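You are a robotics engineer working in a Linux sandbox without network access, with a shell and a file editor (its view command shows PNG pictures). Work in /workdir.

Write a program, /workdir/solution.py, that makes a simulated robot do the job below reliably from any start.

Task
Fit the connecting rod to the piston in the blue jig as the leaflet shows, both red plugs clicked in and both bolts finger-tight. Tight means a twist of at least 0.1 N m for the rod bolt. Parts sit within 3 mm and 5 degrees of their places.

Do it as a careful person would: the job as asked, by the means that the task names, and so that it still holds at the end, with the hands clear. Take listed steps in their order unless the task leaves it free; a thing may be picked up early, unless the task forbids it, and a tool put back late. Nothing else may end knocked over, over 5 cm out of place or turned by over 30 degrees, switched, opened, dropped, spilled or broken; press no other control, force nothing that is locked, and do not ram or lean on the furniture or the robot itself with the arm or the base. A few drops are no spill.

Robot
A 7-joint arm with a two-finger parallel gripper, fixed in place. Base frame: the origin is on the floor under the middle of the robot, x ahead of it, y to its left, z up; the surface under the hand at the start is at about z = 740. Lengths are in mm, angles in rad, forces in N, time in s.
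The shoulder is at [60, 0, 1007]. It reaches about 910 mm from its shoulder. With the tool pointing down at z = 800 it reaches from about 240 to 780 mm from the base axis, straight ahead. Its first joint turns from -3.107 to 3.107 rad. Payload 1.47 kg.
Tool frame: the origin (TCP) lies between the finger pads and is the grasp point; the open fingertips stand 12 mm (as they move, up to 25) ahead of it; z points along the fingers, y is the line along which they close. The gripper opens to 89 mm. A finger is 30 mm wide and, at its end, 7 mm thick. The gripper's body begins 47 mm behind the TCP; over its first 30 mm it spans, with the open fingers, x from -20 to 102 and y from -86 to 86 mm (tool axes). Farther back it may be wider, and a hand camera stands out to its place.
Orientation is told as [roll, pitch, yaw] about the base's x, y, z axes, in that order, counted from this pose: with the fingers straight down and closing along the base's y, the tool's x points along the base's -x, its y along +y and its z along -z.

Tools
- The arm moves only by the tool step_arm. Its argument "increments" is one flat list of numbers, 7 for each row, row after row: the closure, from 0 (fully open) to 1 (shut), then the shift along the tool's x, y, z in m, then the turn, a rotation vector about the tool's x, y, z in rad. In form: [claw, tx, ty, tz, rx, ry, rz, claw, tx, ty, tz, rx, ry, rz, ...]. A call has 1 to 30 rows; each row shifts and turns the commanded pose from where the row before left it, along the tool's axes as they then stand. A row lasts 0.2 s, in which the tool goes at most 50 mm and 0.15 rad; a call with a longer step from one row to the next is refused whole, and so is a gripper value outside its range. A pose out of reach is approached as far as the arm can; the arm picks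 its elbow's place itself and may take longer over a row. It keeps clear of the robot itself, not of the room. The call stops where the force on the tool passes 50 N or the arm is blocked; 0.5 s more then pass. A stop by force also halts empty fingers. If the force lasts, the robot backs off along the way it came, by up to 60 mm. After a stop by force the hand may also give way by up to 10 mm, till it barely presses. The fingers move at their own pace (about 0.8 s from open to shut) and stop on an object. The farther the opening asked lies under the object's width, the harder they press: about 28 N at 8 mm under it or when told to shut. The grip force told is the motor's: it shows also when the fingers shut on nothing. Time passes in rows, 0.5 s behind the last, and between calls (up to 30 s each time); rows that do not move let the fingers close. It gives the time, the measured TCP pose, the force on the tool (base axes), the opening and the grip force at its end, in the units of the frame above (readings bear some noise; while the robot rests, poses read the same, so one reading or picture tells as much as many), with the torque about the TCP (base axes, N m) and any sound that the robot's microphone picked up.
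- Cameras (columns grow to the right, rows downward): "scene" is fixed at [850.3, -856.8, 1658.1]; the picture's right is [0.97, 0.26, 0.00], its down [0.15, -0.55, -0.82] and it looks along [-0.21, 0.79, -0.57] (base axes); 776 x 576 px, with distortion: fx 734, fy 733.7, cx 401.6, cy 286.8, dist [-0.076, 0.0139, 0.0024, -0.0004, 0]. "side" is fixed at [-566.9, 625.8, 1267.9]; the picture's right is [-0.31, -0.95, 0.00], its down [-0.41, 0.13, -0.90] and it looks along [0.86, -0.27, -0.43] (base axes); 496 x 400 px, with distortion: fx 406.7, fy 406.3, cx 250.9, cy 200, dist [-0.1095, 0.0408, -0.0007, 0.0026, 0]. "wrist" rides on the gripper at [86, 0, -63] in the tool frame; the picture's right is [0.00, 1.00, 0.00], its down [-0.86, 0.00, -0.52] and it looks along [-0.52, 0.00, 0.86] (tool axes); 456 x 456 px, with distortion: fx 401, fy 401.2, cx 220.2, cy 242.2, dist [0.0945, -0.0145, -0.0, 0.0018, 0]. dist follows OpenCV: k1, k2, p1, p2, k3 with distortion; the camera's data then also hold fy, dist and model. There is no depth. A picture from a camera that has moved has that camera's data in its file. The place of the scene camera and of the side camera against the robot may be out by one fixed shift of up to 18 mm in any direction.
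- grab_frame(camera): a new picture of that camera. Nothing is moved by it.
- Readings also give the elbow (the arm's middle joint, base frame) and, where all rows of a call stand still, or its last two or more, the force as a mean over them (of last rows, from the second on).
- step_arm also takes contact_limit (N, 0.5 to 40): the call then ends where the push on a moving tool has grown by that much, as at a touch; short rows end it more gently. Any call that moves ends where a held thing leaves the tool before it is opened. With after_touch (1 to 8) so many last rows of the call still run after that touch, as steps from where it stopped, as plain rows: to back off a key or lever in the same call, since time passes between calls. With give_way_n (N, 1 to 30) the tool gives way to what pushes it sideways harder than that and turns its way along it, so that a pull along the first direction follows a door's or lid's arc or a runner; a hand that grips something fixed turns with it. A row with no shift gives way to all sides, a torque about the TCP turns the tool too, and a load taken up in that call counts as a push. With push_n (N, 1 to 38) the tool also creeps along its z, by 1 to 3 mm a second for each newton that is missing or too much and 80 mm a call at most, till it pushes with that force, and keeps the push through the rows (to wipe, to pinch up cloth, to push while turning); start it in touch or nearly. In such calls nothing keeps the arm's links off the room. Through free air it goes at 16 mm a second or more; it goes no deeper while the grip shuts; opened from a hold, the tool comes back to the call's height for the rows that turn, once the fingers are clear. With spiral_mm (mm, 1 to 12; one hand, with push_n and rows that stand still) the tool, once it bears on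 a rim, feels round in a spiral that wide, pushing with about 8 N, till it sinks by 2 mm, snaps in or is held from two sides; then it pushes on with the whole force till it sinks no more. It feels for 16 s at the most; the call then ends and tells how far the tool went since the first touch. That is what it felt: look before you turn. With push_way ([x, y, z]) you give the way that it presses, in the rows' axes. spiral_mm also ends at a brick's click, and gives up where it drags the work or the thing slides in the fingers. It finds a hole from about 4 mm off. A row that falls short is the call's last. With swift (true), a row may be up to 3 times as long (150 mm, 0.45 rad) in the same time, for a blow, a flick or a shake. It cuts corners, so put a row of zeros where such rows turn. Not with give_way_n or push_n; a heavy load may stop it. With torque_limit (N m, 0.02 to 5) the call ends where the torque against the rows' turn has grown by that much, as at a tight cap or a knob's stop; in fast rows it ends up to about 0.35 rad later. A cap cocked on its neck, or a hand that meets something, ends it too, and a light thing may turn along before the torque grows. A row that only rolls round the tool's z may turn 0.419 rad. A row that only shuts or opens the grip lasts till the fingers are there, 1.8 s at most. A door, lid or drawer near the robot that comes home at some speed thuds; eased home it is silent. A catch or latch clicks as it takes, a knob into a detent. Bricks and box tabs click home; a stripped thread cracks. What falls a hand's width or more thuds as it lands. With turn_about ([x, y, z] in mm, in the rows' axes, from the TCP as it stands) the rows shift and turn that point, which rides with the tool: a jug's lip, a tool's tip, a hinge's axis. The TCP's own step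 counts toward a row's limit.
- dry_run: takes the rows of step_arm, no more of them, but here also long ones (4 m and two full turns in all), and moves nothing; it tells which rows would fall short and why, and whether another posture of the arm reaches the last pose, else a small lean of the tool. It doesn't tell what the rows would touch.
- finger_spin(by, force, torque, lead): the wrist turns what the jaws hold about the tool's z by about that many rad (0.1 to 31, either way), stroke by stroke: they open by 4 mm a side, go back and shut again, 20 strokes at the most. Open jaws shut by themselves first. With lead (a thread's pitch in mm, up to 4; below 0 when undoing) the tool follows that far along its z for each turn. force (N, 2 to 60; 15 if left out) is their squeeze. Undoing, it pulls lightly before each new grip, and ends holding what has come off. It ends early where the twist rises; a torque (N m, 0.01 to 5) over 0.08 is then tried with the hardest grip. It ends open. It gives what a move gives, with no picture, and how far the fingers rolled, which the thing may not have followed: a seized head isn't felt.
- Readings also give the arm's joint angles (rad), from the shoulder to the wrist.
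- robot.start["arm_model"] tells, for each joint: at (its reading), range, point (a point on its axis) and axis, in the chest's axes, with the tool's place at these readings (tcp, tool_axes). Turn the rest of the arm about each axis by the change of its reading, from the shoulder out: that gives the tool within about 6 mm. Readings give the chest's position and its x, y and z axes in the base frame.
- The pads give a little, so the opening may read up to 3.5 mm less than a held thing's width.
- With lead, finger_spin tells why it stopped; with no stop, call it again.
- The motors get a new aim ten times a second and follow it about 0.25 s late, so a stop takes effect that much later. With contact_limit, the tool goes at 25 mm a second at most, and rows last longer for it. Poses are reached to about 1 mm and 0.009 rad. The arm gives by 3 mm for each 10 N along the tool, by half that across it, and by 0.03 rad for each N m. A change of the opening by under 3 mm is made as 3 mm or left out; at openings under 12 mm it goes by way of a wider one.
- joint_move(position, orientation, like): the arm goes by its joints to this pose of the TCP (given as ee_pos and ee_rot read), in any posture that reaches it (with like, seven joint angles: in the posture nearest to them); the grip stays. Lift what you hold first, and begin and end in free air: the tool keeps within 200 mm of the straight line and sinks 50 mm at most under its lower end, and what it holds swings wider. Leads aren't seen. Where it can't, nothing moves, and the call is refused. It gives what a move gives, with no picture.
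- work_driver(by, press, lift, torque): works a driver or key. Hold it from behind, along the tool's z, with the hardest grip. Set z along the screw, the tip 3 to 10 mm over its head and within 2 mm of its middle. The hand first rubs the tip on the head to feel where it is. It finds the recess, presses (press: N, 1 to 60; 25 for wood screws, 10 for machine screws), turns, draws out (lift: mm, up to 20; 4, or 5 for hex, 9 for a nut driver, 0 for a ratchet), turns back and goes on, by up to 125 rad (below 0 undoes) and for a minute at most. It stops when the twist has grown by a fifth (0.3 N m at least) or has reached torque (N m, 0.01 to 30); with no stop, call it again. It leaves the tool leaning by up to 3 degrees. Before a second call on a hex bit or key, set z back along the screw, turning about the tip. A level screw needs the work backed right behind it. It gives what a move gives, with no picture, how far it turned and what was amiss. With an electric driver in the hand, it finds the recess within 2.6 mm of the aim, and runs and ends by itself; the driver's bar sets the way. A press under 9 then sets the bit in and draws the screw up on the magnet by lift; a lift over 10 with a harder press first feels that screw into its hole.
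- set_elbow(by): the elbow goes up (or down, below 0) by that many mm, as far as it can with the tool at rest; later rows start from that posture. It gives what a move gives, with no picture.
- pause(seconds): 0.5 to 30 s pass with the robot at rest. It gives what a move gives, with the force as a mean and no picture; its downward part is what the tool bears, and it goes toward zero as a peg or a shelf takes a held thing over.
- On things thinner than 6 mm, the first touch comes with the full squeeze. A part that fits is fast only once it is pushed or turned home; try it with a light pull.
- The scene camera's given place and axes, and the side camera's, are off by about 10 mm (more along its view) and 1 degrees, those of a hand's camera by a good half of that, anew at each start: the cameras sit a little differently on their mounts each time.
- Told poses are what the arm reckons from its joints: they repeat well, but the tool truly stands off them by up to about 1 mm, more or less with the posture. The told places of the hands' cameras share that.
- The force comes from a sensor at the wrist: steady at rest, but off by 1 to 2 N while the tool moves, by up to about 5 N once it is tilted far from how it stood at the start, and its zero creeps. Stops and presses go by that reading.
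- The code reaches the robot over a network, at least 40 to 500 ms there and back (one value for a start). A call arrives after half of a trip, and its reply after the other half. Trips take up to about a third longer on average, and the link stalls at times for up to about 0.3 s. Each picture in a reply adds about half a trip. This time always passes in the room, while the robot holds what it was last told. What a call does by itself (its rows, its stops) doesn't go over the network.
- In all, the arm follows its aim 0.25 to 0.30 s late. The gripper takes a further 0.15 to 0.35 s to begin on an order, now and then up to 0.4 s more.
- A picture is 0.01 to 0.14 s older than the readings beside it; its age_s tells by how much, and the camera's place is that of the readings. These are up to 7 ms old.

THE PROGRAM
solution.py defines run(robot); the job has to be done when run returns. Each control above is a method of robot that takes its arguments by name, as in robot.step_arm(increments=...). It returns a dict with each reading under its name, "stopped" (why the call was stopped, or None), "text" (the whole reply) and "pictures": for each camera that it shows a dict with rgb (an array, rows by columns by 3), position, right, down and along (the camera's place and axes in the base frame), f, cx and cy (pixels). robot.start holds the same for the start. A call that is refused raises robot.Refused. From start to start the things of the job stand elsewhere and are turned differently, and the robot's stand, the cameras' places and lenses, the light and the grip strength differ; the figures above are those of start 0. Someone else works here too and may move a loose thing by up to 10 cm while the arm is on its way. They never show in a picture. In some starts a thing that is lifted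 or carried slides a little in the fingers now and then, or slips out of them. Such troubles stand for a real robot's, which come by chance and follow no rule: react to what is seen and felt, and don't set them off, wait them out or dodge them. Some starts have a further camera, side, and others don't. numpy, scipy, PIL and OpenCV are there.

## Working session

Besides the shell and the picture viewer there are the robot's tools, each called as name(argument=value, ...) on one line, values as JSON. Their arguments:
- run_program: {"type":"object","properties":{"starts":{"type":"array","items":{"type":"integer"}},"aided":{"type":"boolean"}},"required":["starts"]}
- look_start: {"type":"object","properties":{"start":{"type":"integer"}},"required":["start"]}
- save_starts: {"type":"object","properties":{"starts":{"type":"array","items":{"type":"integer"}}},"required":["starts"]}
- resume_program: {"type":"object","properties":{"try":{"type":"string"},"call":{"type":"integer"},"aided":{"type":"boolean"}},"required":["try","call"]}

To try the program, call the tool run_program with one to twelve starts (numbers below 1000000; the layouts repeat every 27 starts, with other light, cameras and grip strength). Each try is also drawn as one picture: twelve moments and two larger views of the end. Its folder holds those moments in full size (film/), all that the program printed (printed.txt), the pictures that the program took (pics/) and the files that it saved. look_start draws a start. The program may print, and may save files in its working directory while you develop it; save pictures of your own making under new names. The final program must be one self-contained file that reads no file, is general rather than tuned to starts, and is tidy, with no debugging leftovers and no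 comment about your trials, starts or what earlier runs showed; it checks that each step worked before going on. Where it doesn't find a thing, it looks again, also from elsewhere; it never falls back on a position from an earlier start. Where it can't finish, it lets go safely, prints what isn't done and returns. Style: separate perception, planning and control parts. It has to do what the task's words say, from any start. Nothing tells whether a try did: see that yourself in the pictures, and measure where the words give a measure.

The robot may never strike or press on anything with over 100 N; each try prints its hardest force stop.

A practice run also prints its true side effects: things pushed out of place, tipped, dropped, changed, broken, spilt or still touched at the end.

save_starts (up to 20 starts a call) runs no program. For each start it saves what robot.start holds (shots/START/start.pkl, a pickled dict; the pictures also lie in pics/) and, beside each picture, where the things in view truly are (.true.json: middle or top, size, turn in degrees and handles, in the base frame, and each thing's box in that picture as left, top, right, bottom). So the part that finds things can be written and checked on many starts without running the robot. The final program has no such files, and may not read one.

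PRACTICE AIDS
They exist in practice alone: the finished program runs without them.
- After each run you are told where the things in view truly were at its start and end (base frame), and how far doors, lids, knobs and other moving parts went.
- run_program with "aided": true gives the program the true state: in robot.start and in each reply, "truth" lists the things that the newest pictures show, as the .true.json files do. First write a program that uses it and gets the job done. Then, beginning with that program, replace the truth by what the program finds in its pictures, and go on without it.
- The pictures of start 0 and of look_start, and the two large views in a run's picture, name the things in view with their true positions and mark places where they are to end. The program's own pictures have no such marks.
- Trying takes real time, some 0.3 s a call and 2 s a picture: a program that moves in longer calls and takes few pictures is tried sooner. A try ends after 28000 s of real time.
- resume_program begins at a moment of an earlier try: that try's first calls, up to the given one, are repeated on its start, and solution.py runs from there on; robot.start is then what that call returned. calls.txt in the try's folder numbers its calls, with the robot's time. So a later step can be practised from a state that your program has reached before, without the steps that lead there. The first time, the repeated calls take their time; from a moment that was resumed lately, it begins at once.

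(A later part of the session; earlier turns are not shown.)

```bash
cd /workdir; cat src/p4b_rough.py src/d6_scene.py
```

```text
NOSE = 20 * Z
ROD_END = Mesh([lathe([(0, -12), (18.2, -12), (18.2, 12), (0, 12)], 32)], spacing=4)


def random_tools(point, nose, scatter, count=24000):
    """Tool poses that point downward in any way, with the nose, a point in the tool's frame, about the point."""
    ways = DICE.normal(size=(count, 3))
    ways[:, 2] = -np.abs(ways[:, 2]) - 0.25 * np.hypot(ways[:, 0], ways[:, 1])
    z, y = unit(ways), unit(np.cross(ways, DICE.normal(size=(count, 3))))
    poses = np.tile(np.eye(4), (count, 1, 1))
    poses[:, :3, :3] = np.stack([np.cross(y, z), y, z], 2)
    offsets = DICE.uniform(-1, 1, (count, 3)) * scatter * np.where(DICE.random((count, 1)) < 0.5, [1, 0, 1], 1)
    poses[:, :3, 3] = point + np.einsum("nij,nj->ni", poses[:, :3, :3], offsets - nose)
    return poses


def climb(space, poses, nose, judge, rounds=60):
    """Tool poses without a fault, found by bettering the given ones at random; judge gives faults and costs."""
    kinematics = space.kinematics

    def rate(poses, q, reached):
        faults, costs = judge(poses)
        beyond = shortfall(q, kinematics.low + kinematics.ABOVE_LOW + 0.05) + shortfall(
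            -q, kinematics.BELOW_HIGH + 0.05 - kinematics.high)
        room = space.of_arm(q, 15)
        faults = faults + 0.3 * shortfall(room, 4) + 30 * beyond.sum(1) + 50 * ~reached
        return faults, 3 * (faults > 0) + faults + 0.3 * (costs + kinematics.strain(q) + 0.03 * (15 - room))

    poses = poses[kinematics.in_reach(poses)]
    if len(poses) < 100:
        return poses[:0]
    poses = poses[np.argsort(np.concatenate([judge(some)[0] for some in np.array_split(poses, 10)]))[:1500]]
    q, reached = kinematics.solve(poses)
    faults, scores = rate(poses, q, reached)
    for keep, size in zip(np.geomspace(400, 50, rounds).astype(int), np.geomspace(1, 0.15, rounds)):
        best, brood = np.argsort(scores)[:keep], 1200 // keep
        poses, q, faults, scores = poses[best], q[best], faults[best], scores[best]
        parents = np.repeat(np.arange(len(best)), brood)
        steps = DICE.normal(size=(len(parents), 6)) * size * DICE.uniform(0.2, 1.3, (len(parents), 1))
        tried = poses[parents]
        tried[:, :3, 3] += tried[:, :3, :3] @ nose + steps[:, :3] * [4, 4, 1.5]
        tried[:, :3, :3] = turn(0.13 * steps[:, 3:]) @ tried[:, :3, :3]
        tried[:, :3, 3] -= tried[:, :3, :3] @ nose
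        tried_q, reached = kinematics.refine(tried, q[parents], 8)
        tried_faults, tried_scores = rate(tried, tried_q, reached)
        child = np.argmin(tried_scores.reshape(-1, brood), axis=1) + np.arange(len(best)) * brood
        better = tried_scores[child] < scores
        for old, new in ((poses, tried), (q, tried_q), (faults, tried_faults), (scores, tried_scores)):
            old[better] = new[child[better]]
    order = np.argsort(scores)
    return poses[order[faults[order] == 0]]


def crowding(space, poses, openings, with_bulk=True):
    """Faults and costs of the hand's nearness to things, each pose with its own opening."""
    faults, costs = np.zeros(len(poses)), np.zeros(len(poses))
    for opening in np.unique(openings):
        index = np.flatnonzero(openings == opening)
        room = space.of_blades(poses[index], float(opening), 2.5)
        faults[index] += shortfall(room, 0.7)
        costs[index] += 0.4 * (2.5 - room)
        for balls in bulk(float(opening)) if with_bulk else ():
            room = balls.clearance(poses[index], space.bodies, 8)
            faults[index] += 0.5 * shortfall(room, 2.6)
            costs[index] += 0.03 * (8 - room) ** 2
    return faults, costs


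def pinch(space, part, poses):
    """How jaws at the poses would close on the part: faults, costs, the width held and the opening needed."""
    points = apply(part.T, thinned(part.mesh.points, part.mesh.radius / 14)).astype(np.float32)
    axes, origins = poses[:, :3, :3].astype(np.float32), poses[:, None, :3, 3].astype(np.float32)
    x, y, z = np.moveaxis((points - origins) @ axes, 2, 0)
    tips = np.array([fingertip(min(2 * half + 4, 88)) for half in np.abs(y).max(1)], np.float32)[:, None]
    inside = np.minimum(np.minimum(15 - np.abs(x), tips - z), z - tips + 40)
    faults, ends, middles, spreads = np.zeros(len(poses)), [], [], 0
    for side in (y, -y):
        firm = side - np.maximum(2.5 - inside, 0)
        outmost = firm.max(1, keepdims=True)
        ends.append(np.max(side - 10 * np.maximum(-1.5 - inside, 0), axis=1))
        faults += shortfall(outmost[:, 0], ends[-1] - 0.3) + shortfall(inside.max(1), 3.5)
        weights = np.exp((firm - outmost) / 0.5)
        weights /= weights.sum(1, keepdims=True)
        middles.append(np.stack([np.sum(weights * x, 1), np.sum(weights * z, 1)], 1))
        spreads += np.sqrt(np.sum(weights * ((x - middles[-1][:, :1]) ** 2 + (z - middles[-1][:, 1:]) ** 2), 1))
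    width, opening = np.clip(ends[0] + ends[1], 1, 88), 2 * np.maximum(*ends) + 4
    skew = np.maximum(np.linalg.norm(middles[0] - middles[1], axis=1) - 0.7 * spreads, 0) / width
    middle = np.einsum("ni,nij->nj", part.middle - poses[:, :3, 3], poses[:, :3, :3])
    lever = np.linalg.norm(middle[:, ::2] - (middles[0] + middles[1]) / 2, axis=1)
    centred = np.tile(shifted(part.T, 2 * Z), (len(poses), 1, 1))
    centred[:, :3, 3] += poses[:, :3, 1] * (ends[1] - ends[0])[:, None] / 2
    faults += shortfall(load_of(part.kind, np.eye(4)).clearance(centred, space.bodies, 1), -1)
    faults += shortfall(5, centred[:, 2, 3] - part.T[2, 3]) + 10 * shortfall(0.7, skew)
    faults += 0.3 * shortfall(86, opening) + 0.3 * shortfall(width, 5)
    costs = 2.5 * skew + 8 * shortfall(0.3, skew) + 0.03 * lever + 0.04 * np.abs(ends[0] - ends[1]) + 0.15 * shortfall(spreads, 6)
    return faults, costs, 4 * np.floor(width / 4), np.clip(4 * np.ceil(opening / 4), 12, 88)


def rough_holds(space, part):
    """Holds that take the part from where it lies in any way at all."""
    beside = Space(space.kinematics, [*space.bodies, part])

    def judge(poses):
        faults, costs, widths, openings = pinch(space, part, poses)
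        (f1, c1), (f2, c2) = crowding(beside, poses, openings), crowding(space, poses, widths, False)
        return faults + f1 + f2, costs + c1 + c2 + 1.2 * (1 + poses[:, 2, 2])

    poses = climb(space, random_tools(part.middle, NOSE, [15, 38, 5]), NOSE, judge)
    if not len(poses):
        return ()
    _, costs, _, openings = pinch(space, part, poses)
    return Holds(inv(part.T) @ poses, openings - 4, costs, np.arange(len(poses)))


def roomier_shifts(space, part):
    """Level shifts, the best first, along which the part can slide to where it is easier to take."""
    kind, holds = part.kind, holds_of(part.kind)
    tools = (upright(part) @ kind.alike @ holds.T[:, None]).reshape(-1, 4, 4)
    tools = DICE.permutation(tools[(tools[:, 2, 2] < -0.4) & (tools[:, 2, 3] > part.middle[2])])[:4000]
    tools = tools[np.isfinite(space.postures(tools)[1])]
    hand, skin, opening = bulk(24.0), load_of(kind, np.eye(4)), float(np.median(holds.width)) + 5

    def ease(by):
        there = shifted(tools, by)
        rooms = [3 * space.of_blades(there, opening, 5), *(balls.clearance(there, space.bodies, 15) for balls in hand)]
        return np.mean(np.sort(np.min(rooms, axis=0))[-5:])

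    found, now = [], ease(0 * Z) if len(tools) else np.inf
    for bearing, length in grid(span(0, 345, 15), (15, 30, 55, 90, 125)):
        by = length * level(rad(bearing))
        path = shifted(np.tile(part.T, (16, 1, 1)), np.linspace(by / 16, 1.1 * by, 16) + 2 * Z)
        if skin.clearance(path, space.bodies, 1).min() > -0.5 and len(tools):
            found.append((ease(by) - now, by))
    return [by for gain, by in sorted(found, key=lambda pair: -pair[0]) if gain > 1.5]


def within_grasp(space, part, by=0.0):
    """Whether one of the grips that are known for the part could get at it, were it shifted so far."""
    return np.isfinite(Station(space, Seat(part.kind, shifted(upright(part), by)), holds_of(part.kind)).least).any()


class Fingertips:
    """Pushes with the fingers; half of a push is of use too."""

    load, nose, shortest, firm, sway = None, NOSE, 0.0, 2.3, 3

    def __init__(self, opening):
        self.opening, self.bodies = opening, fingers(np.eye(4), opening)

    def starts(self, part, way):
        return random_tools(part.middle - 10 * way, self.nose, [15, 3 + 0.6 * self.opening, 8], 10000)

    def crowding(self, space, poses):
        return crowding(space, poses, np.full(len(poses), self.opening))


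class RodEnd(Fingertips):
    """Pushes with the small end of the rod, which reaches where the fingers cannot."""

    shortest, firm, sway = 0.8, 3.0, 7

    def __init__(self, hold, opening):
        end = Body(ROD_END, inv(hold) @ pose((0, 0, PIN_HEIGHT - SPLIT_HEIGHT)) @ Z_TO_X)
        self.opening, self.bodies, self.nose = opening, [end], end.middle
        self.load, self.up = load_of(ROD, hold), inv(hold)[:3, 2]

    def starts(self, part, way):
        poses = random_tools(part.middle - 26 * way + 14 * Z, self.nose, [6, 6, 6], 20000)
        return poses[poses[:, 2, :3] @ self.up > 0.6]

    def crowding(self, space, poses):
        faults, costs = super().crowding(space, poses)
        room = self.load.clearance(shifted(poses, 4 * Z), space.bodies, 7)
        slant = np.arccos(np.clip(poses[:, 2, :3] @ self.up, -1, 1))
        faults += shortfall(room, 4) + shortfall(self.load.clearance(poses, space.bodies, 3), 2.5)
        height = (poses[:, :3, :3] @ self.nose + poses[:, :3, 3])[:, 2] - BENCH_HEIGHT
        return faults + 10 * shortfall(rad(45), slant), costs + 0.5 * (7 - room) + 2 * slant ** 2 + height


def plan_shove(space, part, shifts, pushers):
    """A straight move of one of the pushers that moves the part by one of the shifts, or None.

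    It is given as the pusher, the tool's pose and posture at the start, and the shift.
    """
    skin, tried = apply(part.T, thinned(part.mesh.points, part.mesh.radius / 8)), []

    def bite(pusher, poses):
        local = (skin - poses[:, None, :3, 3]) @ poses[:, :3, :3]
        return -np.min([body.mesh.distance(apply(inv(body.T), local), 12).min(1) for body in pusher.bodies], axis=0)

    def judge(poses, pusher, by):
        way, sway = unit(by), pusher.sway * np.cross(unit(by), Z)
        needed = max(17 * way, pusher.shortest * by, key=np.linalg.norm)
        faults, costs = np.mean([pusher.crowding(space, shifted(poses, share * needed)) for share in (0, 0.5, 1)], 0)
        onward = sum(pusher.crowding(space, shifted(poses, share * by))[0] for share in (0.7, 1.05))
        bites = np.min([bite(pusher, shifted(poses, (6 + pusher.sway) * way + side * sway)) for side in (1, -1)], 0)
        faults = 2 * faults + shortfall(-bite(pusher, poses), pusher.sway - 1) + shortfall(bites, pusher.firm)
        return faults, costs - bites + np.sqrt(onward)

    def unlike_the_others(by):
        return all(np.linalg.norm(by - other) > 0.4 * np.linalg.norm(other) for other in tried)

    for by in itertools.islice(filter(unlike_the_others, shifts), 3):
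        tried.append(by)
        for pusher in pushers:
            way, length = unit(by), np.linalg.norm(by) + pusher.sway
            poses = climb(space, pusher.starts(part, way), pusher.nose, lambda poses: judge(poses, pusher, by), 40)[:10]
            starts = [(T, q) for T, q, cost in zip(poses, *space.postures(poses)) if np.isfinite(cost)]
            for run, (T, q) in itertools.product(np.arange(length, max(14, pusher.shortest * length), -3), starts):
                if space.line(q, T, shifted(T, run * way), pusher.opening, pusher.load) is not None:
                    return pusher, T, q, run * way
    return None


def clamped(kind, local, hold):
    """The hold once the jaws have shut on a part that stood at local: they centre it and leave it only its swivel."""
    middle = apply(local, kind.mesh.middle) * [1, 0, 1]
    R = turn(Y * rotvec((local @ hold)[:3, :3])[1]) @ hold[:3, :3].T
    return inv(pose(middle - R @ kind.mesh.middle, R))


def between_pads(part, view, others, searching=False):
    """The part as the view shows it, if it can only have slid or swivelled between the pads."""
    axes, local = view.tool[:3, :3], apply(inv(view.tool) @ part.T, part.mesh.points)
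    beyond = np.hypot(np.maximum(np.abs(local[:, 0]) - 14, 0), np.maximum(local[:, 2] - fingertip(view.opening) + 1, 0))
    pivot = np.average(part.mesh.points, axis=0, weights=np.exp(-beyond))
    moves = grid((-5, 0, 5), [0], (-5, 0, 5), [0], (-0.4, 0, 0.4), [0]) if searching else np.zeros((1, 6))
    starts = [stepped(part.T, np.kron(np.eye(2), axes) @ move, pivot) for move in moves]
    return best_fit(part.kind, starts, [view], others, spread([0.6, 0.3, 0.6, 0.004, 0.04, 0.004], axes), pivot=pivot)


def in_hand(part, view, others):
    """The held part as the view shows it: off its place only across the line of sight, unless it has clearly slid."""
    axes = frame_from(unit(part.middle - view.position), view.tool[:3, 1])
    plain = best_fit(part.kind, [part.T], [view], others, spread([2, 0.3, 0.05, 0.002, 0.002, 0.002], axes))
    slid = between_pads(part, view, others)
    if slid.share < 0.3:
        wider = between_pads(part, view, others, True)
        slid = wider if wider.share > max(slid.share + 0.1, 0.38) else slid
    seen = slid if slid.share > 1.14 * plain.share else plain
    return seen if seen.share > 0.2 else part


def seated(seat, views, others, play=0.4):
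    """The part in or over its seat as the views show it; in doubt, it is taken to be in."""
    within = best_fit(seat.kind, [seat.T], views, others, spread([play, play, 0.4, 0.01, 0.01, 0.01]), (4, 2, 2))
    anyhow = best_fit(seat.kind, [seat.short(rise) for rise in (0, 3, 6, 10)], views, others, spread([2, 2, 3, 0.1, 0.1, 0.1]))
    return within if within.share > 0.92 * anyhow.share else anyhow


def shell_roll(seat, views, others):
    """How far a shell stands turned about the bore's axis."""
    freedom = spread([1.5, 0.4, 0.4, 0.04, 0.004, 0.01], seat.T[:3, :3])
    starts = [Body(SHELL.mesh, seat.T @ spin(X, rad(roll))) for roll in span(-21, 21, 3)]
    fits = [Body(SHELL.mesh, fitted(start, views, others, freedom, (3, 2, 2), np.zeros(3))) for start in starts]
    best = max(fits, key=lambda fit: evidence(fit, views, others, 0.8)[0])
    return rotvec((inv(seat.T) @ best.T)[:3, :3])[0]


def common_shift(bodies, view, others):
    """The small shift of all the bodies that lays their edges best on those of the view."""
    outlines = [Outline(view, body, [*(other for other in others if other is not body), *view.fingers])
                for body in bodies]
    rows = [(outline.pull, *outline.search(4), outline.weights) for outline in outlines]
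    return settle(*map(np.concatenate, zip(*rows)), np.eye(3) / 0.5 ** 2, np.zeros(3), 4)[0]


class Scene:
    """What is known of the bench: the jig, the fixtures, the loose parts and, by their seats, the fitted ones."""

    def __init__(self, jig):
        self.jig, self.white = jig, np.zeros(2)
        self.jig_body, self.piston = Body(JIG, jig), Body(PISTON, jig)
        self.fixtures, self.loose, self.fitted, self.rod_fell = {}, [], {}, False

    def bodies(self, *without):
        known = [self.jig_body, self.piston, *self.fixtures.values(), *self.loose, *self.fitted.values()]
        return [body for body in known if body not in without]

    def obstacles(self, *without):
        unseen = [] if "leaflet" in self.fixtures else [Body(LEFT_END, self.jig)]
        return [*self.bodies(*without), *unseen, Body(ROOM, self.jig)]

    def lacking(self):
        known = collections.Counter(part.kind for part in [*self.loose, *self.fitted.values()])
        return collections.Counter(STOCK) - known

    def chart_fixtures(self, views):
        self.white, found = find_fixtures(self.jig, views)
        self.fixtures.update(found)
        if "stand" in self.fixtures and self.lacking()[ROD]:
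            self.loose.append(Part(ROD, self.fixtures["stand"].T @ pose((0, 0, STAND_HEIGHT))))

    def confirm(self, part, views):
        """Fits a loose part to the views, or forgets it if they don't show it; tells which."""
        found = measured(part, views, self.bodies(part), self.jig[2, 3])
        if found.share < convincing(part.kind):
            self.loose.remove(part)
            return False
        part.T, part.share, part.lying = found.T, found.share, found.lying
        return True

    def review(self, views):
        """Brings the loose parts up to date with the views; gives the spots that stay unexplained."""
        for part in [part for part in self.loose if part.kind is not ROD or self.rod_fell]:
            near = nearest_views(views, part.middle, self.bodies(part), 5)
            if len(near) > 1:
                self.confirm(part, near)
        flat = [self.jig_body, Body(BENCH_TOP, self.jig), *(b for b in self.fixtures.values() if b.mesh is not LEAFLET)]
        found, doubts = find_parts(Chart(self.jig), views, self.white, self.bodies(*flat), flat, self.lacking())
        self.loose += found
        return doubts

    def candidates(self, seat):
        """The loose parts that could fill the seat: the surest first, and of these the one that is turned most like it."""
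        parts = sorted((part for part in self.loose if part.kind is seat.kind), key=lambda part: -part.share)
        wanted = STOCK[seat.kind] - sum(part.kind is seat.kind for part in self.fitted.values())
        return sorted(parts[:wanted], key=lambda part: seat.kind.misfit(part.T, seat.T)[1]) + parts[wanted:]
```

```bash
cd /workdir; cat src/q2_lookout.py dev.py; cat src/p1_kin.py; sed -n 1,80p src/p4_grasp.py
```

```text
class Lookout:
    """Takes the wrist camera to where it is needed, and keeps the scene up to date."""

    def __init__(self, arm):
        self.arm, self.mount, self.scene = arm, np.eye(4), None
        self.camera = View(arm.robot.start["pictures"]["wrist"], arm.T, arm.opening)

    def picture(self):
        self.camera = self.arm.picture(self.mount)
        return self.camera

    def tour(self, obstacles, points, screens, targets, distances, want, most, slants=(0, 20, 40)):
        """Pictures, aimed at the targets from the distances, that show each of the points from `want` sides."""
        space, camera, views = Space(self.arm.kinematics, obstacles), copy.copy(self.camera), []
        camera.opening = self.arm.opening
        options = viewpoints(space, camera, targets, distances, slants)
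        for T, q in plan_looks(space, camera, self.arm.q, options, points, screens, np.mean(distances[:2]), want, most):
            with contextlib.suppress(Setback):
                self.arm.travel(obstacles, T, q)
                views.append(self.picture())
        return views

    def close_look(self, body, count=2, slants=(20, 40)):
        scene = self.scene
        points = apply(body.T, thinned(body.mesh.points, body.mesh.radius))
        distances = np.array([170, 230, 310]) + max(body.mesh.radius - 35, 0)
        return self.tour(scene.obstacles(), points, scene.bodies(body), [body.middle], distances, count, count, slants)

    def _look_round_for_jig(self):
        kinematics = self.arm.kinematics
        for face in sorted(span(-1.5, 1.5, 0.5), key=lambda face: abs(face - self.arm.q[0])):
            q = np.array([face, -0.3, 0, 1.7, 0, np.pi - 1.4, 0])
            self.arm.travel([], kinematics.forward(q)[0][0], q)
            jig = rough_jig([self.picture()])
            if jig is not None:
                return jig
        raise Setback("the blue jig is nowhere to be seen")

    def _look_over_bench(self, jig, obstacles, screens):
        return self.tour(obstacles, apply(jig, grid(span(-460, 600, 40), span(-160, 140, 50), [10])), screens,
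                         apply(jig, grid(span(-400, 500, 100), (0, 70), [0])), (330, 400), 3.5, 16)

    def survey(self, use_fixed_cameras):
        """Finds the jig, the true place of the wrist camera, and all that stands on the bench."""
        pictures = self.arm.robot.start["pictures"]
        jig = rough_jig([View(picture) for picture in pictures.values()]) if use_fixed_cameras else None
        jig = self._look_round_for_jig() if jig is None else jig
        corners, middle = thinned(JIG.points, 50), np.array([0, 0, 70])
        views = self.tour([Body(UNSEEN, jig)], apply(jig, corners), [], [apply(jig, middle)], (300, 380), 4, 4)
        jig = rough_jig(views)
        if jig is None:
            raise Setback("the blue jig is not where it seemed to be")
        self.mount, jig = calibrated(self.mount, jig, views, (24, 16, 8, 4, 2, 2))
        views += self._look_over_bench(jig, [Body(UNSEEN, jig)], [Body(JIG, jig)])
        self.mount, jig = calibrated(self.mount, jig, views, (4, 2, 2))
        scene = Scene(jig)
        scene.chart_fixtures(views)
        close = self.tour([*scene.obstacles(), Body(LOW_THINGS, jig)], apply(jig, corners), scene.bodies(scene.jig_body),
                          apply(jig, grid([0], [0], (60, 165))), (150, 200), 4, 5, (20, 40, 60))
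        self.mount, jig = calibrated(self.mount, jig, views + close, (4, 2, 2))
        self.scene = Scene(jig)
        self.scene.chart_fixtures(views + close)
        self._follow_up(self.scene.review(views + close))

    def _follow_up(self, doubts, kind=None):
        """Looks closely at unexplained spots, as long as parts (of the kind) are lacking."""
        for spot in doubts[:4]:
            if self.scene.lacking()[kind] if kind else self.scene.lacking():
                self.scene.review(self.close_look(Part(PIN, pose(spot + 12 * Z)), 3))

    def search(self, kind, around=None):
        """Looks for parts of a kind: near a place, or else all over the bench."""
        scene = self.scene
        obstacles = [*scene.obstacles(), Body(LOW_THINGS, scene.jig)]
        if around is None:
            views = self._look_over_bench(scene.jig, obstacles, scene.bodies())
            scene.chart_fixtures(views)
        else:
            middle = apply(inv(scene.jig), around) * [1, 1, 0] + 10 * Z
            points = middle + grid(span(-120, 120, 30), span(-120, 120, 30), [0])
            points = points[in_box(points, [*BENCH[0], 0], [*BENCH[1], 20]) & (np.linalg.norm(points - middle, axis=1) < 125)]
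            targets = apply(scene.jig, middle + grid((-50, 0, 50), (-50, 0, 50), [0]))
            views = self.tour(obstacles, apply(scene.jig, points), scene.bodies(), targets, (280, 350), 3.5, 6)
        self._follow_up(scene.review(views), kind)

    def locate(self, seat):
        """A loose part for the seat, freshly measured, and the views of it."""
        scene, searched = self.scene, False
        for _ in range(6):
            if scene.candidates(seat):
                part = scene.candidates(seat)[0]
                views = self.close_look(part)
                if not views or scene.confirm(part, views):
                    return part, views
                self.search(seat.kind, part.middle)
            elif not searched:
                self.search(seat.kind)
                searched = True
        raise Setback(f"no {seat.kind.name} is to be seen")




# ---- development only ----
import pickle,json,time,traceback,sys
LOG=open('log.txt','w'); SHOTS=[]; G={'J':np.eye(4),'calls':0,'clock':0,'depth':0}; START={}; T00=time.time()
np.set_printoptions(precision=2,suppress=True,linewidth=170)
def L(*a): print('  '*G['depth']+' '.join(map(str,a)),file=LOG,flush=True)
def rel(J,T):
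    D=inv(J)@T; return '%s r%s'%(D[:3,3].round(1),np.degrees(rotvec(D[:3,:3])).round(1))
def at(p): return apply(inv(G['J']),p).round(1)
def desc(T):
    D=inv(G['J'])@T; return '%s tilt %.0f lean %.0f cam %.0f'%(D[:3,3].round(1),np.degrees(np.arccos(np.clip(-D[2,2],-1,1))),np.degrees(np.arcsin(D[2,1])),np.degrees(heading(D[:3,0])))
def pdesc(p): return '%s %s %s %.2f'%(p.kind.name,at(p.T[:3,3]),'lying' if p.lying else 'z%s'%(G['J'][:3,:3].T@p.T[:3,2]).round(2),p.share)
def wrap(owner,name,after=None,before=None,nest=False):
    f=getattr(owner,name) if owner else globals()[name]
    def g(*a,**k):
        pre=before(*a,**k) if before else None
        G['depth']+=nest; t=time.process_time()
        try: r=f(*a,**k)
        finally: G['depth']-=nest
        G['dt']=time.process_time()-t
        try: after and after(r,pre,*a,**k)
        except SystemError: raise
        except Exception as e: L('log error',name,repr(e))
        return r
    setattr(owner,name,g) if owner else globals().__setitem__(name,g)
def shot(v,_,arm,mount):
    f=sys._getframe(2); tag=[]
    while f and len(tag)<2:
        if f.f_code.co_name not in('picture','<listcomp>','g','tour','close_look'): tag.append(f.f_code.co_name)
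        f=f.f_back
    v.tag='%d %s'%(len(SHOTS),' '.join(tag)); v.n=len(SHOTS)
    SHOTS.append(dict(jpg=cv2.imencode('.png',v.rgb)[1],lens=dict(f=v.focal[0],fy=v.focal[1],cx=v.centre[0],cy=v.centre[1],dist=v.dist,position=v.told[:3,3],right=v.told[:3,0],down=v.told[:3,1],along=v.told[:3,2]),tag=v.tag,tool=v.tool,opening=v.opening,mount=mount,truth=G.get('truth'),call=G['calls'],
        bodies=[(next(k for k,m in MESHES.items() if m is b.mesh),b.T) for b in G['lookout'].scene.bodies()] if G.get('lookout') and G['lookout'].scene else [], load=G.get('handler') and G['handler'].load and (G['handler'].load.kind.name,G['handler'].load.hold)))
MESHES={'jig':JIG,'piston':PISTON,'stand':STAND,'wide':WIDE_BOARD,'narrow':NARROW_BOARD,'leaflet':LEAFLET,**{k.name:k.mesh for k in STOCK}}
def N(): return '[c%d p%d]'%(G['calls'],len(SHOTS)-1)
def st(a): return '%s F%s op %.1f %s'%(at(a.T[:3,3]),(a.force@G['J'][:3,:3]).round(1),a.opening,(a.stopped or '').split(': ')[-1][:45])
wrap(Arm,'picture',shot)
def noted(r,_,a,reply):
    G['clock']=reply.get('clock',0); G['moment']=reply.get('moment')
    for l in reply.get('text','').split('\n'):
        if l.startswith('heard'): L('***',l,N())
wrap(Arm,'_note',noted)
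wrap(Arm,'slide',lambda r,_,a,goal,step,touch: r or L('touch',touch,st(a),'to go %.1f'%gap(a.T,goal)[0],N()))
wrap(Arm,'feel_in',lambda r,p,a,way,f,s: L('spiral',f,s,'moved',((a.T[:3,3]-p)@G['J'][:3,:3]).round(1),st(a),N()),lambda a,*k:a.T[:3,3])
wrap(Arm,'screw',lambda r,_,a,*k: L('screw',r,G.get('rolled'),st(a),N()))
wrap(Arm,'roll_to',lambda r,_,a,*k,**o: o and L('stroke q7 %.2f'%a.q[6],st(a),G.get('moment')))
wrap(Arm,'true_up',lambda r,p,a: (p[0]>.8 or p[1]>.012) and L('true_up %.1f %.3f -> %.1f %.3f'%(*p,*gap(a.T,a.aim))),lambda a:gap(a.T,a.aim))
wrap(Router,'route',lambda r,_,*a: (r is None or G['dt']>1.5) and L('route',''.join('L' if l[2] else 'J' for l in r) if r else None,'%.0fs'%G['dt']))
wrap(Lookout,'__init__',lambda r,_,s,a: G.update(lookout=s)); wrap(Handler,'__init__',lambda r,_,s,*a: G.update(handler=s))
wrap(Scene,'__init__',lambda r,_,s,jig: G.update(J=jig))
wrap(None,'calibrated',lambda r,_,m,j,V,*a: L('cal',rel(j,r[1]),'mount',rel(np.eye(4),r[0]),len(V)))
wrap(Scene,'chart_fixtures',lambda r,_,s,V: L('fixtures',*['%s %s'%(k,at(b.T[:3,3]).round()[:2]) for k,b in s.fixtures.items()],'%.0fs'%G['dt']))
wrap(Scene,'review',lambda r,p,s,V: L('review',len(V),'new:','; '.join(pdesc(x) for x in s.loose if x not in p),'doubts',[at(x).round()[:2].tolist() for x in r],'lacking',[k.name for k in s.lacking()],'%.0fs'%G['dt'],N()),lambda s,V:list(s.loose),True)
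wrap(Scene,'confirm',lambda r,p,s,part,V: L('confirm',r,pdesc(part),'by %.1f mm %.1f deg'%tuple(np.array(part.kind.misfit(p,part.T))*[1,57.3]),N()),lambda s,part,V:part.T)
wrap(Lookout,'search',None,lambda s,k,around=None: L('search',k and k.name,None if around is None else at(around)),True)
for n_ in('by_grips','anyhow'): wrap(Transfer,n_,lambda r,_,t,n_=n_: L('plan' if n_=='by_grips' else 'ROUGH',r and (desc(r[0].tool),'w %.1f op %.0f'%(r[0].width,r[0].opening),'' if r[1] is t.place.seat else 'STAGE %s'%at(r[1].T[:3,3])),'%.0fs'%G['dt']))
wrap(None,'plan_shove',lambda r,*a: L('SHOVE',pdesc(a[2]),r and (desc(r[1]),r[0].opening,(r[3]@G['J'][:3,:2]).round()),'%.0fs'%G['dt']))
wrap(Handler,'pick',lambda r,p,h,part,V,v: L('picked op %.1f refit %.1f mm %.1f deg'%(h.arm.opening,*np.array(part.kind.misfit(inv(v.hold),inv(h.load.hold)))*[1,57.3]),N()),lambda h,part,*a:part.T)
wrap(Handler,'carry',lambda v,_,h,seat: L('carried',desc(v.tool),'gap',v.gap,'op',v.opening,N()))
wrap(None,'shell_roll',lambda r,_,seat,*a: L('ROLL %.1f'%math.degrees(r),TR(SHELL,apply(seat.T,SHELL.mesh.middle)),'%.0fs'%G['dt'],N()))
wrap(None,'in_hand',lambda r,_,part,view,*a: L('pads %.2f'%r.share,(drift(inv(view.tool)@r.T,inv(view.tool)@part.T,part.mesh.middle)*[1,1,1,57.3,57.3,57.3]).round(1)[::2][:2],'%.1f deg'%(57.3*drift(inv(view.tool)@r.T,inv(view.tool)@part.T,part.mesh.middle)[4]),TR(part.kind,r.middle),'p%d'%view.n))
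wrap(None,'common_shift',lambda r,*a: L('jig seen',(r@G['J'][:3,:3]).round(1)))
wrap(Handler,'advance',lambda r,_,h,*a: L('advanced short %.1f'%r,st(h.arm),N()))
wrap(Handler,'leave',lambda r,_,h,*a: L('left',st(h.arm),N()))
wrap(Handler,'recover',None,lambda h: h.load and L('recover',st(h.arm),N()))
wrap(None,'seated',lambda r,_,seat,*a: L('check %.2f'%r.share,rel(pose(seat.T[:3,3],G['J'][:3,:3]),pose(r.T[:3,3],r.T[:3,:3]@seat.T[:3,:3].T@G['J'][:3,:3])),TR(seat.kind,r.middle),N()))
NAMES={ROD:'connecting rod',CAP:'rod bearing cap',PIN:'gudgeon pin',SHELL:'bearing shell',CORE:'yellow transit core',SLEEVE:'dowel sleeve',PLUG:'red pin plug',BOLT:'rod bolt'}
def TR(kind,p):
    c=[t for t in G.get('truth') or [] if t['name']==NAMES[kind]]
    if not c: return ''
    t=min(c,key=lambda t:np.linalg.norm(t['centre']-p)); return 'true %s tilt %s'%(((t['centre']-p)@G['J'][:3,:3]).round(0),t.get('tilt'))
def FINAL():
    s=G['lookout'].scene
    if s and G.get('seen'): L('FINAL',*['%s %s/%s;'%(n,((t['centre']-p.middle)@G['J'][:3,:3]).round(0).astype(int),t.get('tilt')) for n,p in s.fitted.items() for t in sorted([t for t in G['seen'].get(NAMES[p.kind],[])],key=lambda t:np.linalg.norm(t['centre']-p.middle))[:1] if p.kind in(SHELL,CORE,PIN)])
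def fitting(j,name,seat,b):
    G['depth']=0; L('==',name,b,N(),'clock %.0f real %.0f cpu %.0f'%(G['clock'],time.time()-T00,time.process_time()))
    pickle.dump(dict(state=snapshot(j)),open('state_%d.pkl'%G['calls'],'wb'))
def snapshot(j):
    s=j.scene; P=lambda p:(p.kind.name,p.T,p.share,p.lying)
    return dict(jig=s.jig,white=s.white,mount=j.lookout.mount,fixtures={k:b.T for k,b in s.fixtures.items()},loose=[P(p) for p in s.loose],fitted={k:P(p) for k,p in s.fitted.items()},to_do=list(j.to_do),aim=j.arm.aim,asked=j.arm.asked,start=START)
wrap(Job,'fit',None,fitting,True)
def setback(r,_,s,*a):
    L('!!!',*a,N()); G['fails']=G.get('fails',0)+1
    if 'is to be seen' in a[0] or G['fails']>14: raise SystemError('dev stop')
wrap(Setback,'__init__',setback)
_run=run
def run(robot):
    START.update({k:v for k,v in robot.start.items() if k!='pictures'}); G['truth']=robot.start.get('truth')
    def spy(f):
        def g(**k):
            G['calls']+=1; r=f(**k); G['truth']=r.get('truth',G['truth']); G['rolled']=r.get('fingers rolled')
            for t in r.get('truth') or []:
                if t['name']=='bearing shell' and np.linalg.norm(at(np.array(t['centre']))-[0,0,209])<6 and t['tilt']!=G.get('tilt'):
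                    G['tilt']=t['tilt']; L('TILT',180-t['tilt'],sys._getframe(2).f_code.co_name,sys._getframe(3).f_code.co_name,N())
            for n in {t['name'] for t in r.get('truth') or []}: G.setdefault('seen',{})[n]=[t for t in r['truth'] if t['name']==n]
            return r
        return g
    for n in('step_arm','joint_move','grab_frame','finger_spin'): setattr(robot,n,spy(getattr(robot,n)))
    try:
        if 'RESUME' not in globals(): _run(robot)
        else:
            S=pickle.load(open(RESUME,'rb'))['state']; START.update(S['start']); K={k.name:k for k in STOCK}; G['calls']=int(RESUME.split('_')[-1][:-4])
            r=robot.pause(seconds=.5); robot.start={**S['start'],**r,'pictures':robot.grab_frame(camera='wrist')['pictures']}
            def P(n,*a): return Part(K[n],*a)
            arm=Arm(robot); arm.aim,arm.asked=(S['aim'],S['asked']) if gap(arm.T,S['aim'])[0]<4 else (arm.T,arm.opening); lo=Lookout(arm); lo.mount=S['mount']; lo.camera.T=lo.camera.told@lo.mount; s=lo.scene=Scene(S['jig']); s.white=S['white']
            s.fixtures={k:Body(MESHES[k.split()[0]],T) for k,T in S['fixtures'].items()}; s.loose=[P(*p) for p in S['loose']]; s.fitted={k:P(*p) for k,p in S['fitted'].items()}
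            job=Job(arm,lo); job.to_do={k:v for k,v in job.seats.items() if k in S['to_do'][:STEPS]}; globals().get('experiment',lambda j:0)(job); job.work(); job.withdraw(); print('left',list(job.to_do))
    except SystemError: print('dev stop')
    except Exception as e: L(traceback.format_exc()); print('CRASH',repr(e))
    finally:
        G['depth']=0; FINAL(); L('end',N(),'clock %.0f real %.0f cpu %.0f'%(G['clock'],time.time()-T00,time.process_time()))
        pickle.dump(dict(shots=SHOTS,start=START,jig=G['J'],mount=G['lookout'].mount),open('shots.pkl','wb'))
# ======================================================================================
# Planning
# ======================================================================================

class Kinematics:
    """Forward and inverse kinematics of the arm, for many postures at once."""

    ABOVE_LOW = np.array([0.1, 0.1, 0.1, 0.6, 0.2, 0.2, 0.25])
    BELOW_HIGH = np.array([0.1, 0.1, 0.1, 0.15, 0.2, 0.2, 0.25])

    def __init__(self, start):
        model = start["arm_model"]
        chest = pose(start["chest position"], np.array(start["chest axes"]).T)
        self.zero = np.array(model["at"])
        self.points = apply(chest, model["point"])
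        self.axes = unit(np.array(model["axis"]) @ chest[:3, :3].T)
        axes = Rotation.from_matrix(np.array(model["tool_axes"]).T).as_matrix()
        self.tool = chest @ pose(model["tcp"], axes)
        self.low, self.high = np.array(model["range"]).T
        self.shoulder = self.points[1]
        self.cross = np.array([np.cross(np.eye(3), a) for a in self.axes])

    def forward(self, q):
        """Tool poses, and a point and the axis of each joint."""
        q = np.atleast_2d(q) - self.zero
        n = len(q)
        R, t = np.tile(np.eye(3), (n, 1, 1)), np.zeros((n, 3))
        points, axes = np.empty((n, 7, 3)), np.empty((n, 7, 3))
        for i, K in enumerate(self.cross):
            points[:, i], axes[:, i] = R @ self.points[i] + t, R @ self.axes[i]
            s, c = np.sin(q[:, i, None, None]), np.cos(q[:, i, None, None])
            R = R @ (np.eye(3) + s * K + (1 - c) * (K @ K))
            t = points[:, i] - R @ self.points[i]
        T = np.tile(np.eye(4), (n, 1, 1))
        T[:, :3, :3], T[:, :3, 3] = R @ self.tool[:3, :3], R @ self.tool[:3, 3] + t
        return T, points, axes

    def refine(self, goals, q, rounds=25):
        """Postures near q that reach the goals, joint 3 held; and whether they do."""
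        q = np.array(q, float)
        free = [0, 1, 3, 4, 5, 6]
        error = np.zeros((len(q), 6))
        busy = np.arange(len(q))
        for _ in range(rounds):
            T, points, axes = self.forward(q[busy])
            G = goals[busy]
            error[busy, :3] = (G[:, :3, 3] - T[:, :3, 3]) / 300
            error[busy, 3:] = rotvec(G[:, :3, :3] @ T[:, :3, :3].transpose(0, 2, 1))
            J = np.concatenate([np.cross(axes, T[:, None, :3, 3] - points) / 300, axes], 2)[:, free]
            step = np.linalg.solve(J @ J.transpose(0, 2, 1) + 4e-4 * np.eye(6),
                                   J @ error[busy, :, None])[..., 0]
            step /= np.maximum(1, np.abs(step).max(1, keepdims=True) / 0.5)
            q[busy[:, None], free] += step
            q[:, 3] = np.maximum(q[:, 3], self.low[3] + self.ABOVE_LOW[3] - 0.02)
            busy = busy[np.abs(error[busy]).max(1) > 3e-4]
            if not len(busy):
                break
        return q, np.abs(error).max(1) < 1e-3

    def within_limits(self, q):
        return np.all((q > self.low + self.ABOVE_LOW) & (q < self.high - self.BELOW_HIGH), axis=-1)

    def solve(self, goals, swing=0.0, bend=1.4):
        """Elbow-up postures for the goals, with joint 3 at swing; and which of them are valid."""
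        goals = np.asarray(goals).reshape(-1, 4, 4)
        wrist = goals[:, :3, 3] - 250 * goals[:, :3, 2] - self.shoulder
        q = np.tile([0.0, 0.35, swing, 1.35, 0.0, bend, 0.0], (len(goals), 1))
        q[:, 0] = np.arctan2(wrist[:, 1], wrist[:, 0]) - 0.7 * swing
        T = self.forward(q)[0]
        D = T[:, :3, :3].transpose(0, 2, 1) @ goals[:, :3, :3]
        q[:, 6] = np.arctan2(D[:, 1, 0] - D[:, 0, 1], D[:, 0, 0] + D[:, 1, 1])
        q, reached = self.refine(goals, q)
        q[:, [0, 4, 6]] = (q[:, [0, 4, 6]] + np.pi) % (2 * np.pi) - np.pi
        return q, reached & self.within_limits(q)

    def in_reach(self, goals):
        wrist = goals[:, :3, 3] - 247 * goals[:, :3, 2]
        return np.linalg.norm(wrist - self.shoulder, axis=1) < 730

    @staticmethod
    def strain(q):
        """A cost for postures that are near a limit, stretched, folded or at the wrist's dead point."""
        def over(value, limit):
            return np.maximum(value - limit, 0)

        _, _, swing, elbow, roll, bend, twirl = q.T
        return (0.4 * np.abs(swing) + 2 * over(elbow, 2.55) + 2 * over(0.95, elbow) + 0.4 * over(np.abs(roll), 1.2)
                + 3 * over(0.45, np.abs(bend)) + 0.3 * (bend < 0) + 1.5 * over(np.abs(twirl), 2.1))


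AS_IT_IS = np.eye(4)[None]


class Holds:
    """Poses of the tool in a part's frame, with the jaws' width and a cost for each.

    The holds of a family differ only in how far the jaws stand to one side.
    """

    def __init__(self, T, width, cost=0.0, family=0):
        self.T = np.asarray(T, float).reshape(-1, 4, 4)
        self.width, self.cost, self.family = (np.broadcast_to(v, len(self.T)) for v in (width, cost, family))

    def __len__(self):
        return len(self.T)

    def __getitem__(self, index):
        return Holds(self.T[index], self.width[index], self.cost[index], self.family[index])

    def best_of_each_family(self, costs):
        order = np.argsort(costs)
        order = order[np.isfinite(costs[order])]
        return order[np.unique(self.family[order], return_index=True)[1]]


@functools.lru_cache(None)
def holds_of(kind):
    """All the holds that the grips of a kind of part allow."""
    found = []
    families = [(grip, tilt, side) for grip in kind.grips for tilt in grip.tilts for side in (1, -1)]
    for family, (grip, tilt, side) in enumerate(families):
        R = frame_from(turn(grip.across * tilt) @ grip.toward, side * grip.across)
        slide, depth = grid(grip.slides, grip.depths).T[:, :, None]
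        slide = slide * side
        sideways, _, ahead = ((grip.contacts - grip.anchor) @ R).T
        inside = np.minimum(np.minimum(14.5 - np.abs(sideways - slide), depth - 1 - ahead), 34 + ahead - depth)
        cover = np.clip(inside / 2, 0, 1)
        share = cover.sum(1) / grip.need
        off_middle = np.abs((cover * (sideways - slide)).sum(1)) / np.maximum(cover.sum(1), 1e-6)
        off_anchor = np.abs((cover * sideways).sum(1)) / np.maximum(cover.sum(1), 1e-6)
        cost = grip.cost + 2.5 * np.maximum(1 - share, 0) + 0.02 * off_middle + grip.centring * off_anchor
        behind = np.max((depth - 1 - ahead) * (inside > 0) * (np.abs(sideways - slide) < 12), axis=1)
        cost += 0.4 * shortfall(behind, grip.reserve)
        poses = np.array([pose(grip.anchor + R @ [s, 0, d - fingertip(grip.width)], R)
                          for s, d in zip(slide[:, 0], depth[:, 0])])
        loose = np.all([blades(grip.width + 1.8).clearance(poses @ pose(grip.margin * by), [Body(kind.mesh, np.eye(4))], 1) > 0.1
                        for by in ((X, -X, Z) if grip.margin else [Z])], axis=0)
        found += [(poses[i], grip.width, cost[i], 20 * family + i % len(grip.depths))
                  for i in np.flatnonzero(loose & (share > 0.4))]
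    return Holds(*map(np.array, zip(*found)))


class Seat:
    """Where a part is to go, or lies: its pose, the way it goes in, and the lengths that this run may have.

    Each option is a gap short of the pose at which the jaws may let go, how much wider
    than the part they then stand, and a cost.
    """

    def __init__(self, kind, T, way=-Z, runs=(45, 14), options=((0, 13, 0), (0, 7, 0.6), (0, 4, 1.2)), steepest=rad(66)):
        self.kind, self.T, self.way, self.runs = kind, T, way, runs
        self.options, self.steepest = options, steepest

    def short(self, gap):
        return shifted(self.T, -self.way * gap)


class Visit:
    """How the hand comes to a seat and leaves it.

    `tool` is its pose at the seat, `loaded` the pose clear of the seat with the part,
    `empty` that without it; each has its posture.
    """

    def __init__(self, hold, width, opening, gap, tool, loaded, empty):
        self.hold, self.width, self.opening, self.gap = hold, width, opening, gap
        (self.tool, self.q), (self.loaded, self.loaded_q), (self.empty, self.empty_q) = tool, loaded, empty

    def shift(self, by):
        self.tool, self.loaded, self.empty = (shifted(T, by) for T in (self.tool, self.loaded, self.empty))
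```

```bash
cd /workdir; cat lib.py; cat t40.py; ls runs | tail -12; ls runs/051_start24 | head -30; sed -n 80,170p src/p4_grasp.py
```

```text
# offline development helpers
import time,json,pickle,sys,glob,os
ORDER=sorted(glob.glob('/workdir/src/*.py'))
exec(compile(''.join(open(n).read() for n in ORDER),'ALL','exec'))
exec(open('/workdir/truthlib.py').read())
from mont import mont
np.set_printoptions(precision=2,suppress=True,linewidth=170)
def views_of(f,D=np.eye(4)):
    V=[]
    for s in pickle.load(open(f,'rb')):
        if 'wrist' in s['pictures']:
            d=s['pose']; v=View(s['pictures']['wrist'],pose(d['ee_pos'],Rotation.from_euler('xyz',d['ee_rot']).as_matrix()@TOOL_DOWN),d['opening']); v.T=v.told@D; v.tag=s.get('tag'); V.append(v)
    return V
def bgr(v,g=.75): return np.clip(255*(v.rgb[...,::-1]/255.)**g,0,255).astype(np.uint8)
def overlay(v,bodies,others=(),size=640,crop=True,pad=12,draw=True):
    os_=[Outline(v,b,[*others,*[x for x in bodies if x is not b]]) for b in bodies]
    uv=np.concatenate([o.uv for o in os_]) if crop else np.array([[pad,pad],v.size-pad])
    if not len(uv): uv=np.array([[pad,pad],v.size-pad])
    c=(uv.min(0)+uv.max(0))/2; r=(uv.max(0)-uv.min(0)).max()/2+pad; s=size/(2*r)
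    g=-1 if v.T[2,1]>0 else 1
    M=np.array([[g*s,0,size/2-g*s*c[0]],[0,g*s,size/2-g*s*c[1]]])
    im=cv2.warpAffine(bgr(v),M,(size,size),flags=cv2.INTER_CUBIC)
    if draw:
      for o in os_:
        for p in o.uv@M[:,:2].T+M[:,2]: cv2.circle(im,(int(p[0]*8),int(p[1]*8)),7,(0,255,0),-1,cv2.LINE_AA,3)
    return im
def load(run):
    f=sorted(glob.glob(f'/workdir/runs/{run}*/shots.pkl'))[-1]; d=pickle.load(open(f,'rb')); V=[]
    for s in d['shots']:
        v=View({**s['lens'],'rgb':cv2.imdecode(s['jpg'],1)},s['tool'],s['opening']); v.T=v.told@d.get('mount',s['mount']); v.tag=s['tag']; v.truth=s.get('truth'); V.append(v)
    return d,V
KINDS={k.name:k for k in STOCK}
def scene_of(st):
    J,F,P=pickle.load(open(f'/workdir/v/scene_{st}.pkl','rb')); M={'stand':STAND,'wide board':WIDE_BOARD,'narrow board':NARROW_BOARD,'leaflet':LEAFLET}
    fixed={n:Body(M[n],T) for n,T in F.items()}; fixed.update(jig=Body(JIG,J),piston=Body(PISTON,J),room=Body(ROOM,J))
    parts=[Part(KINDS[n],T) for n,T in P if apply(inv(J),T[:3,3])[0]>-400 and apply(inv(J),T[:3,3])[0]<610][:11]+[Part(ROD,F['stand']@pose([0,0,STAND_HEIGHT]))]
    for p in parts:
        T=laid_down(p,J[2,3],rad(25),3.5)
        if T is not None: p.T,p.lying=T,True
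    return Kinematics(pickle.load(open(f'/workdir/shots/{st}/start.pkl','rb'))),J,fixed,parts
def desc(T,jig):
    L=inv(jig)@T; return 'tilt %2.0f lean %3.0f cam %4.0f'%(np.degrees(np.arccos(np.clip(-L[2,2],-1,1))),np.degrees(np.arcsin(L[2,1])),np.degrees(heading(L[:3,0])))
def state_at(st,name):
    K,jig,fixed,parts=scene_of(st); done=[]
    for n,seat in assembly(jig).items():
        c=[p for p in parts if p.kind is seat.kind]
        if seat.kind is SHELL: c.sort(key=lambda p:-p.T[2,2]*seat.T[2,2])
        if seat.kind is PLUG: c.sort(key=lambda p:-p.T[:3,2]@seat.T[:3,2])
        parts.remove(c[0])
        if n==name: return jig,Space(K,[*fixed.values(),*parts,*done]),c[0],seat
        done.append(Part(seat.kind,seat.T))
def plan_transfer(space,jig,part,seat,b):
    t=Transfer(space,jig,part,seat,b); return t.has_way_in and (t.by_grips() or t.anyhow())
MESHES={'jig':JIG,'piston':PISTON,'stand':STAND,'wide':WIDE_BOARD,'narrow':NARROW_BOARD,'leaflet':LEAFLET}
def restore(run,call):
    S=pickle.load(open(sorted(glob.glob(f'/workdir/runs/{run}*/state_{call}.pkl'))[-1],'rb'))['state']; s=Scene(S['jig']); s.white=S['white']
    s.fixtures={k:Body(MESHES[k.split()[0]],T) for k,T in S['fixtures'].items()}; s.loose=[Part(KINDS[p[0]],*p[1:]) for p in S['loose']]; s.fitted={k:Part(KINDS[p[0]],*p[1:]) for k,p in S['fitted'].items()}
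    return Kinematics(S['start']),s
def nearest_piece(bodies,T,op,J):
    o=[]
    for nm,b in zip(('blades','links','body','camera','wrist'),[blades(op),*bulk(op)]):
        P=apply(T,b.centres); D=np.array([x.mesh.distance(apply(inv(x.T),P),80)-b.radii for x in bodies]); i,j=np.unravel_index(D.argmin(),D.shape)
        o.append('%s %.1f ball %s r%d at %s'%(nm,D.min(),b.centres[j].round(),b.radii[j],apply(inv(J),P[j]).round()))
    return '\n'.join(o)
__name__='x'; exec(open('/workdir/t24.py').read())
ims=[]
for st in map(int,sys.argv[1:]):
    p,stage=CASES[st]; jig,space,part,seat=state_near(st,np.array(p),'rod'); _,late,_,_=state_near(st,np.array(p),'front bolt')
    late=Space(late.kinematics,[b for b in late.bodies[:-1] if not getattr(b,'lying',False)])
    im=draw(jig,space,part,half=230,size=460)[:460].copy(); c=apply(inv(jig),part.middle); skin=load_of(part.kind,np.eye(4))
    for bearing,length in grid(span(0,345,15),(30,55,90,125)):
        by=length*level(rad(bearing)); path=shifted(np.tile(part.T,(16,1,1)),np.linspace(by/16,1.1*by,16)+2*Z)
        if skin.clearance(path,space.bodies,1).min()>-.5:
            e=apply(inv(jig),part.middle+by); cv2.circle(im,(int(e[0]-c[0]+230),int(230-e[1])),3,(0,200,0) if within_grasp(late,part,by) else (255,0,255),-1)
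    ims.append(im)
cv2.imwrite('v/a.png',np.hstack(ims))
048_start19
048_start20
048_start21
048_start22
048_start23
049_start14
050_start14
051_start17
051_start20
051_start22
051_start24
052_start14
calls.txt
film
film.png
log.txt
pics
printed.txt
shots.pkl
solution.py
state_137.pkl
state_220.pkl
state_253.pkl
state_282.pkl
state_315.pkl
state_377.pkl
state_441.pkl
state_483.pkl
state_501.pkl
state_550.pkl
state_600.pkl
state_95.pkl
        self.tool, self.loaded, self.empty = (shifted(T, by) for T in (self.tool, self.loaded, self.empty))


class Station:
    """What each of the holds costs at a seat, in each of the part's like poses."""

    def __init__(self, space, seat, holds, alike=None):
        self.space, self.seat, self.holds = space, seat, holds
        self.alike = seat.kind.alike if alike is None else alike
        poses = (seat.T @ self.alike @ holds.T[:, None]).reshape(-1, 4, 4)
        widths = np.repeat(holds.width, len(self.alike))
        tilt = np.arccos(np.clip(-poses[:, 2, 2], -1, 1))
        cost, self.option = np.full(len(poses), np.inf), np.zeros(len(poses), int)
        possible = (tilt < seat.steepest) & space.kinematics.in_reach(poses)
        for width in np.unique(widths):
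            for number, (gap, spread, extra) in enumerate(seat.options):
                index = np.flatnonzero(possible & (widths == width) & (cost > extra + 0.3))
                found = extra + self._crowding(poses[index], gap, float(width), float(min(width + spread, 88)))
                better = found < cost[index]
                cost[index[better]], self.option[index[better]] = found[better], number
        poses[:, :3, 3] -= np.array(seat.options)[self.option, :1] * seat.way
        index = np.flatnonzero(np.isfinite(cost))
        self.q = np.zeros((len(poses), 7))
        self.q[index], strain = space.postures(poses[index])
        cost[index] += strain
        if seat.runs[0] > 100:
            ends = poses[index]
            ends[:, :3, 3] -= seat.runs[0] * seat.way
            q, reached = space.kinematics.refine(ends, self.q[index])
            cost[index] += 1.5 * (~reached | ~space.kinematics.within_limits(q) | (space.of_arm(q, 5) < 3))
        cost += 0.6 * tilt + 0.35 * tilt ** 2 + 0.6 * np.abs(poses[:, 2, 1])
        self.poses, self.cost = poses, cost.reshape(len(holds), len(self.alike))

    def _crowding(self, poses, gap, width, opening):
        cost, blade, body, runs = np.zeros(len(poses)), self.space.of_blades, self.space.of_bulk, self.seat.runs
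        for clearance, back, jaws, least, ample, weight in (
                (blade, gap, opening, 0.6, 2.5, 0.25), (body, gap, opening, 2.4, 10, 0.07), (blade, gap, width, 0.6, 2.5, 0.2),
                (body, max(runs[-1], gap), width, 2.4, 8, 0.05), (body, runs[0], width, -np.inf, 5, 0.2)):
            index = np.flatnonzero(np.isfinite(cost))
            there = poses[index]
            there[:, :3, 3] -= back * self.seat.way
            found = clearance(there, jaws, ample)
            cost[index] += np.where(found > least, weight * (ample - found), np.inf)
        return cost

    @property
    def least(self):
        return self.cost.min(1)

    def visit(self, h):
        """The cheapest visit with hold h; None if its way in or out is barred, and then it is struck off."""
        variant = int(np.argmin(self.cost[h]))
        i = h * len(self.alike) + variant
        seat, tool, q, width = self.seat, self.poses[i], self.q[i], float(self.holds.width[h])
        gap, spread, _ = seat.options[self.option[i]]
        opening = min(width + spread, 88)

        def first_free(space, jaws, shifts):
            ends = ((shifted(tool, by), space.line(q, tool, shifted(tool, by), jaws, least=1.5)) for by in shifts)
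            return next((end for end in ends if end[1] is not None), None)

        loaded = first_free(self.space, width, [-seat.way * max(run - gap, 5) for run in seat.runs])
        beside = Space(self.space.kinematics, [*self.space.bodies, Body(seat.kind.mesh, seat.short(gap))])
        empty = loaded and first_free(beside if spread else self.space, opening,
                                      [way * length for length in (45, 22, 9) for way in (-tool[:3, 2], -seat.way, Z)])
        if empty:
            return Visit(self.alike[variant] @ self.holds.T[h], width, opening, gap, (tool, q), loaded, empty)
        self.cost[h, variant] = np.inf
        return None


def cheapest(stations, extra):
    """The least cost of one hold at all the stations, and its visit to each; or infinity and None."""
    for _ in range(120):
        total = extra + sum(station.least for station in stations)
        if not np.isfinite(total).any():
            break
        h = int(np.argmin(total))
        visits = [station.visit(h) for station in stations]
        if all(visits):
            return total[h], visits
    return np.inf, None


def visit_with(space, seat, holds, alike=None):
    """The cheapest visit to the seat with any of the holds, or None."""
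    _, visits = cheapest([Station(space, seat, holds, alike)], holds.cost)
    return visits and visits[0]
```

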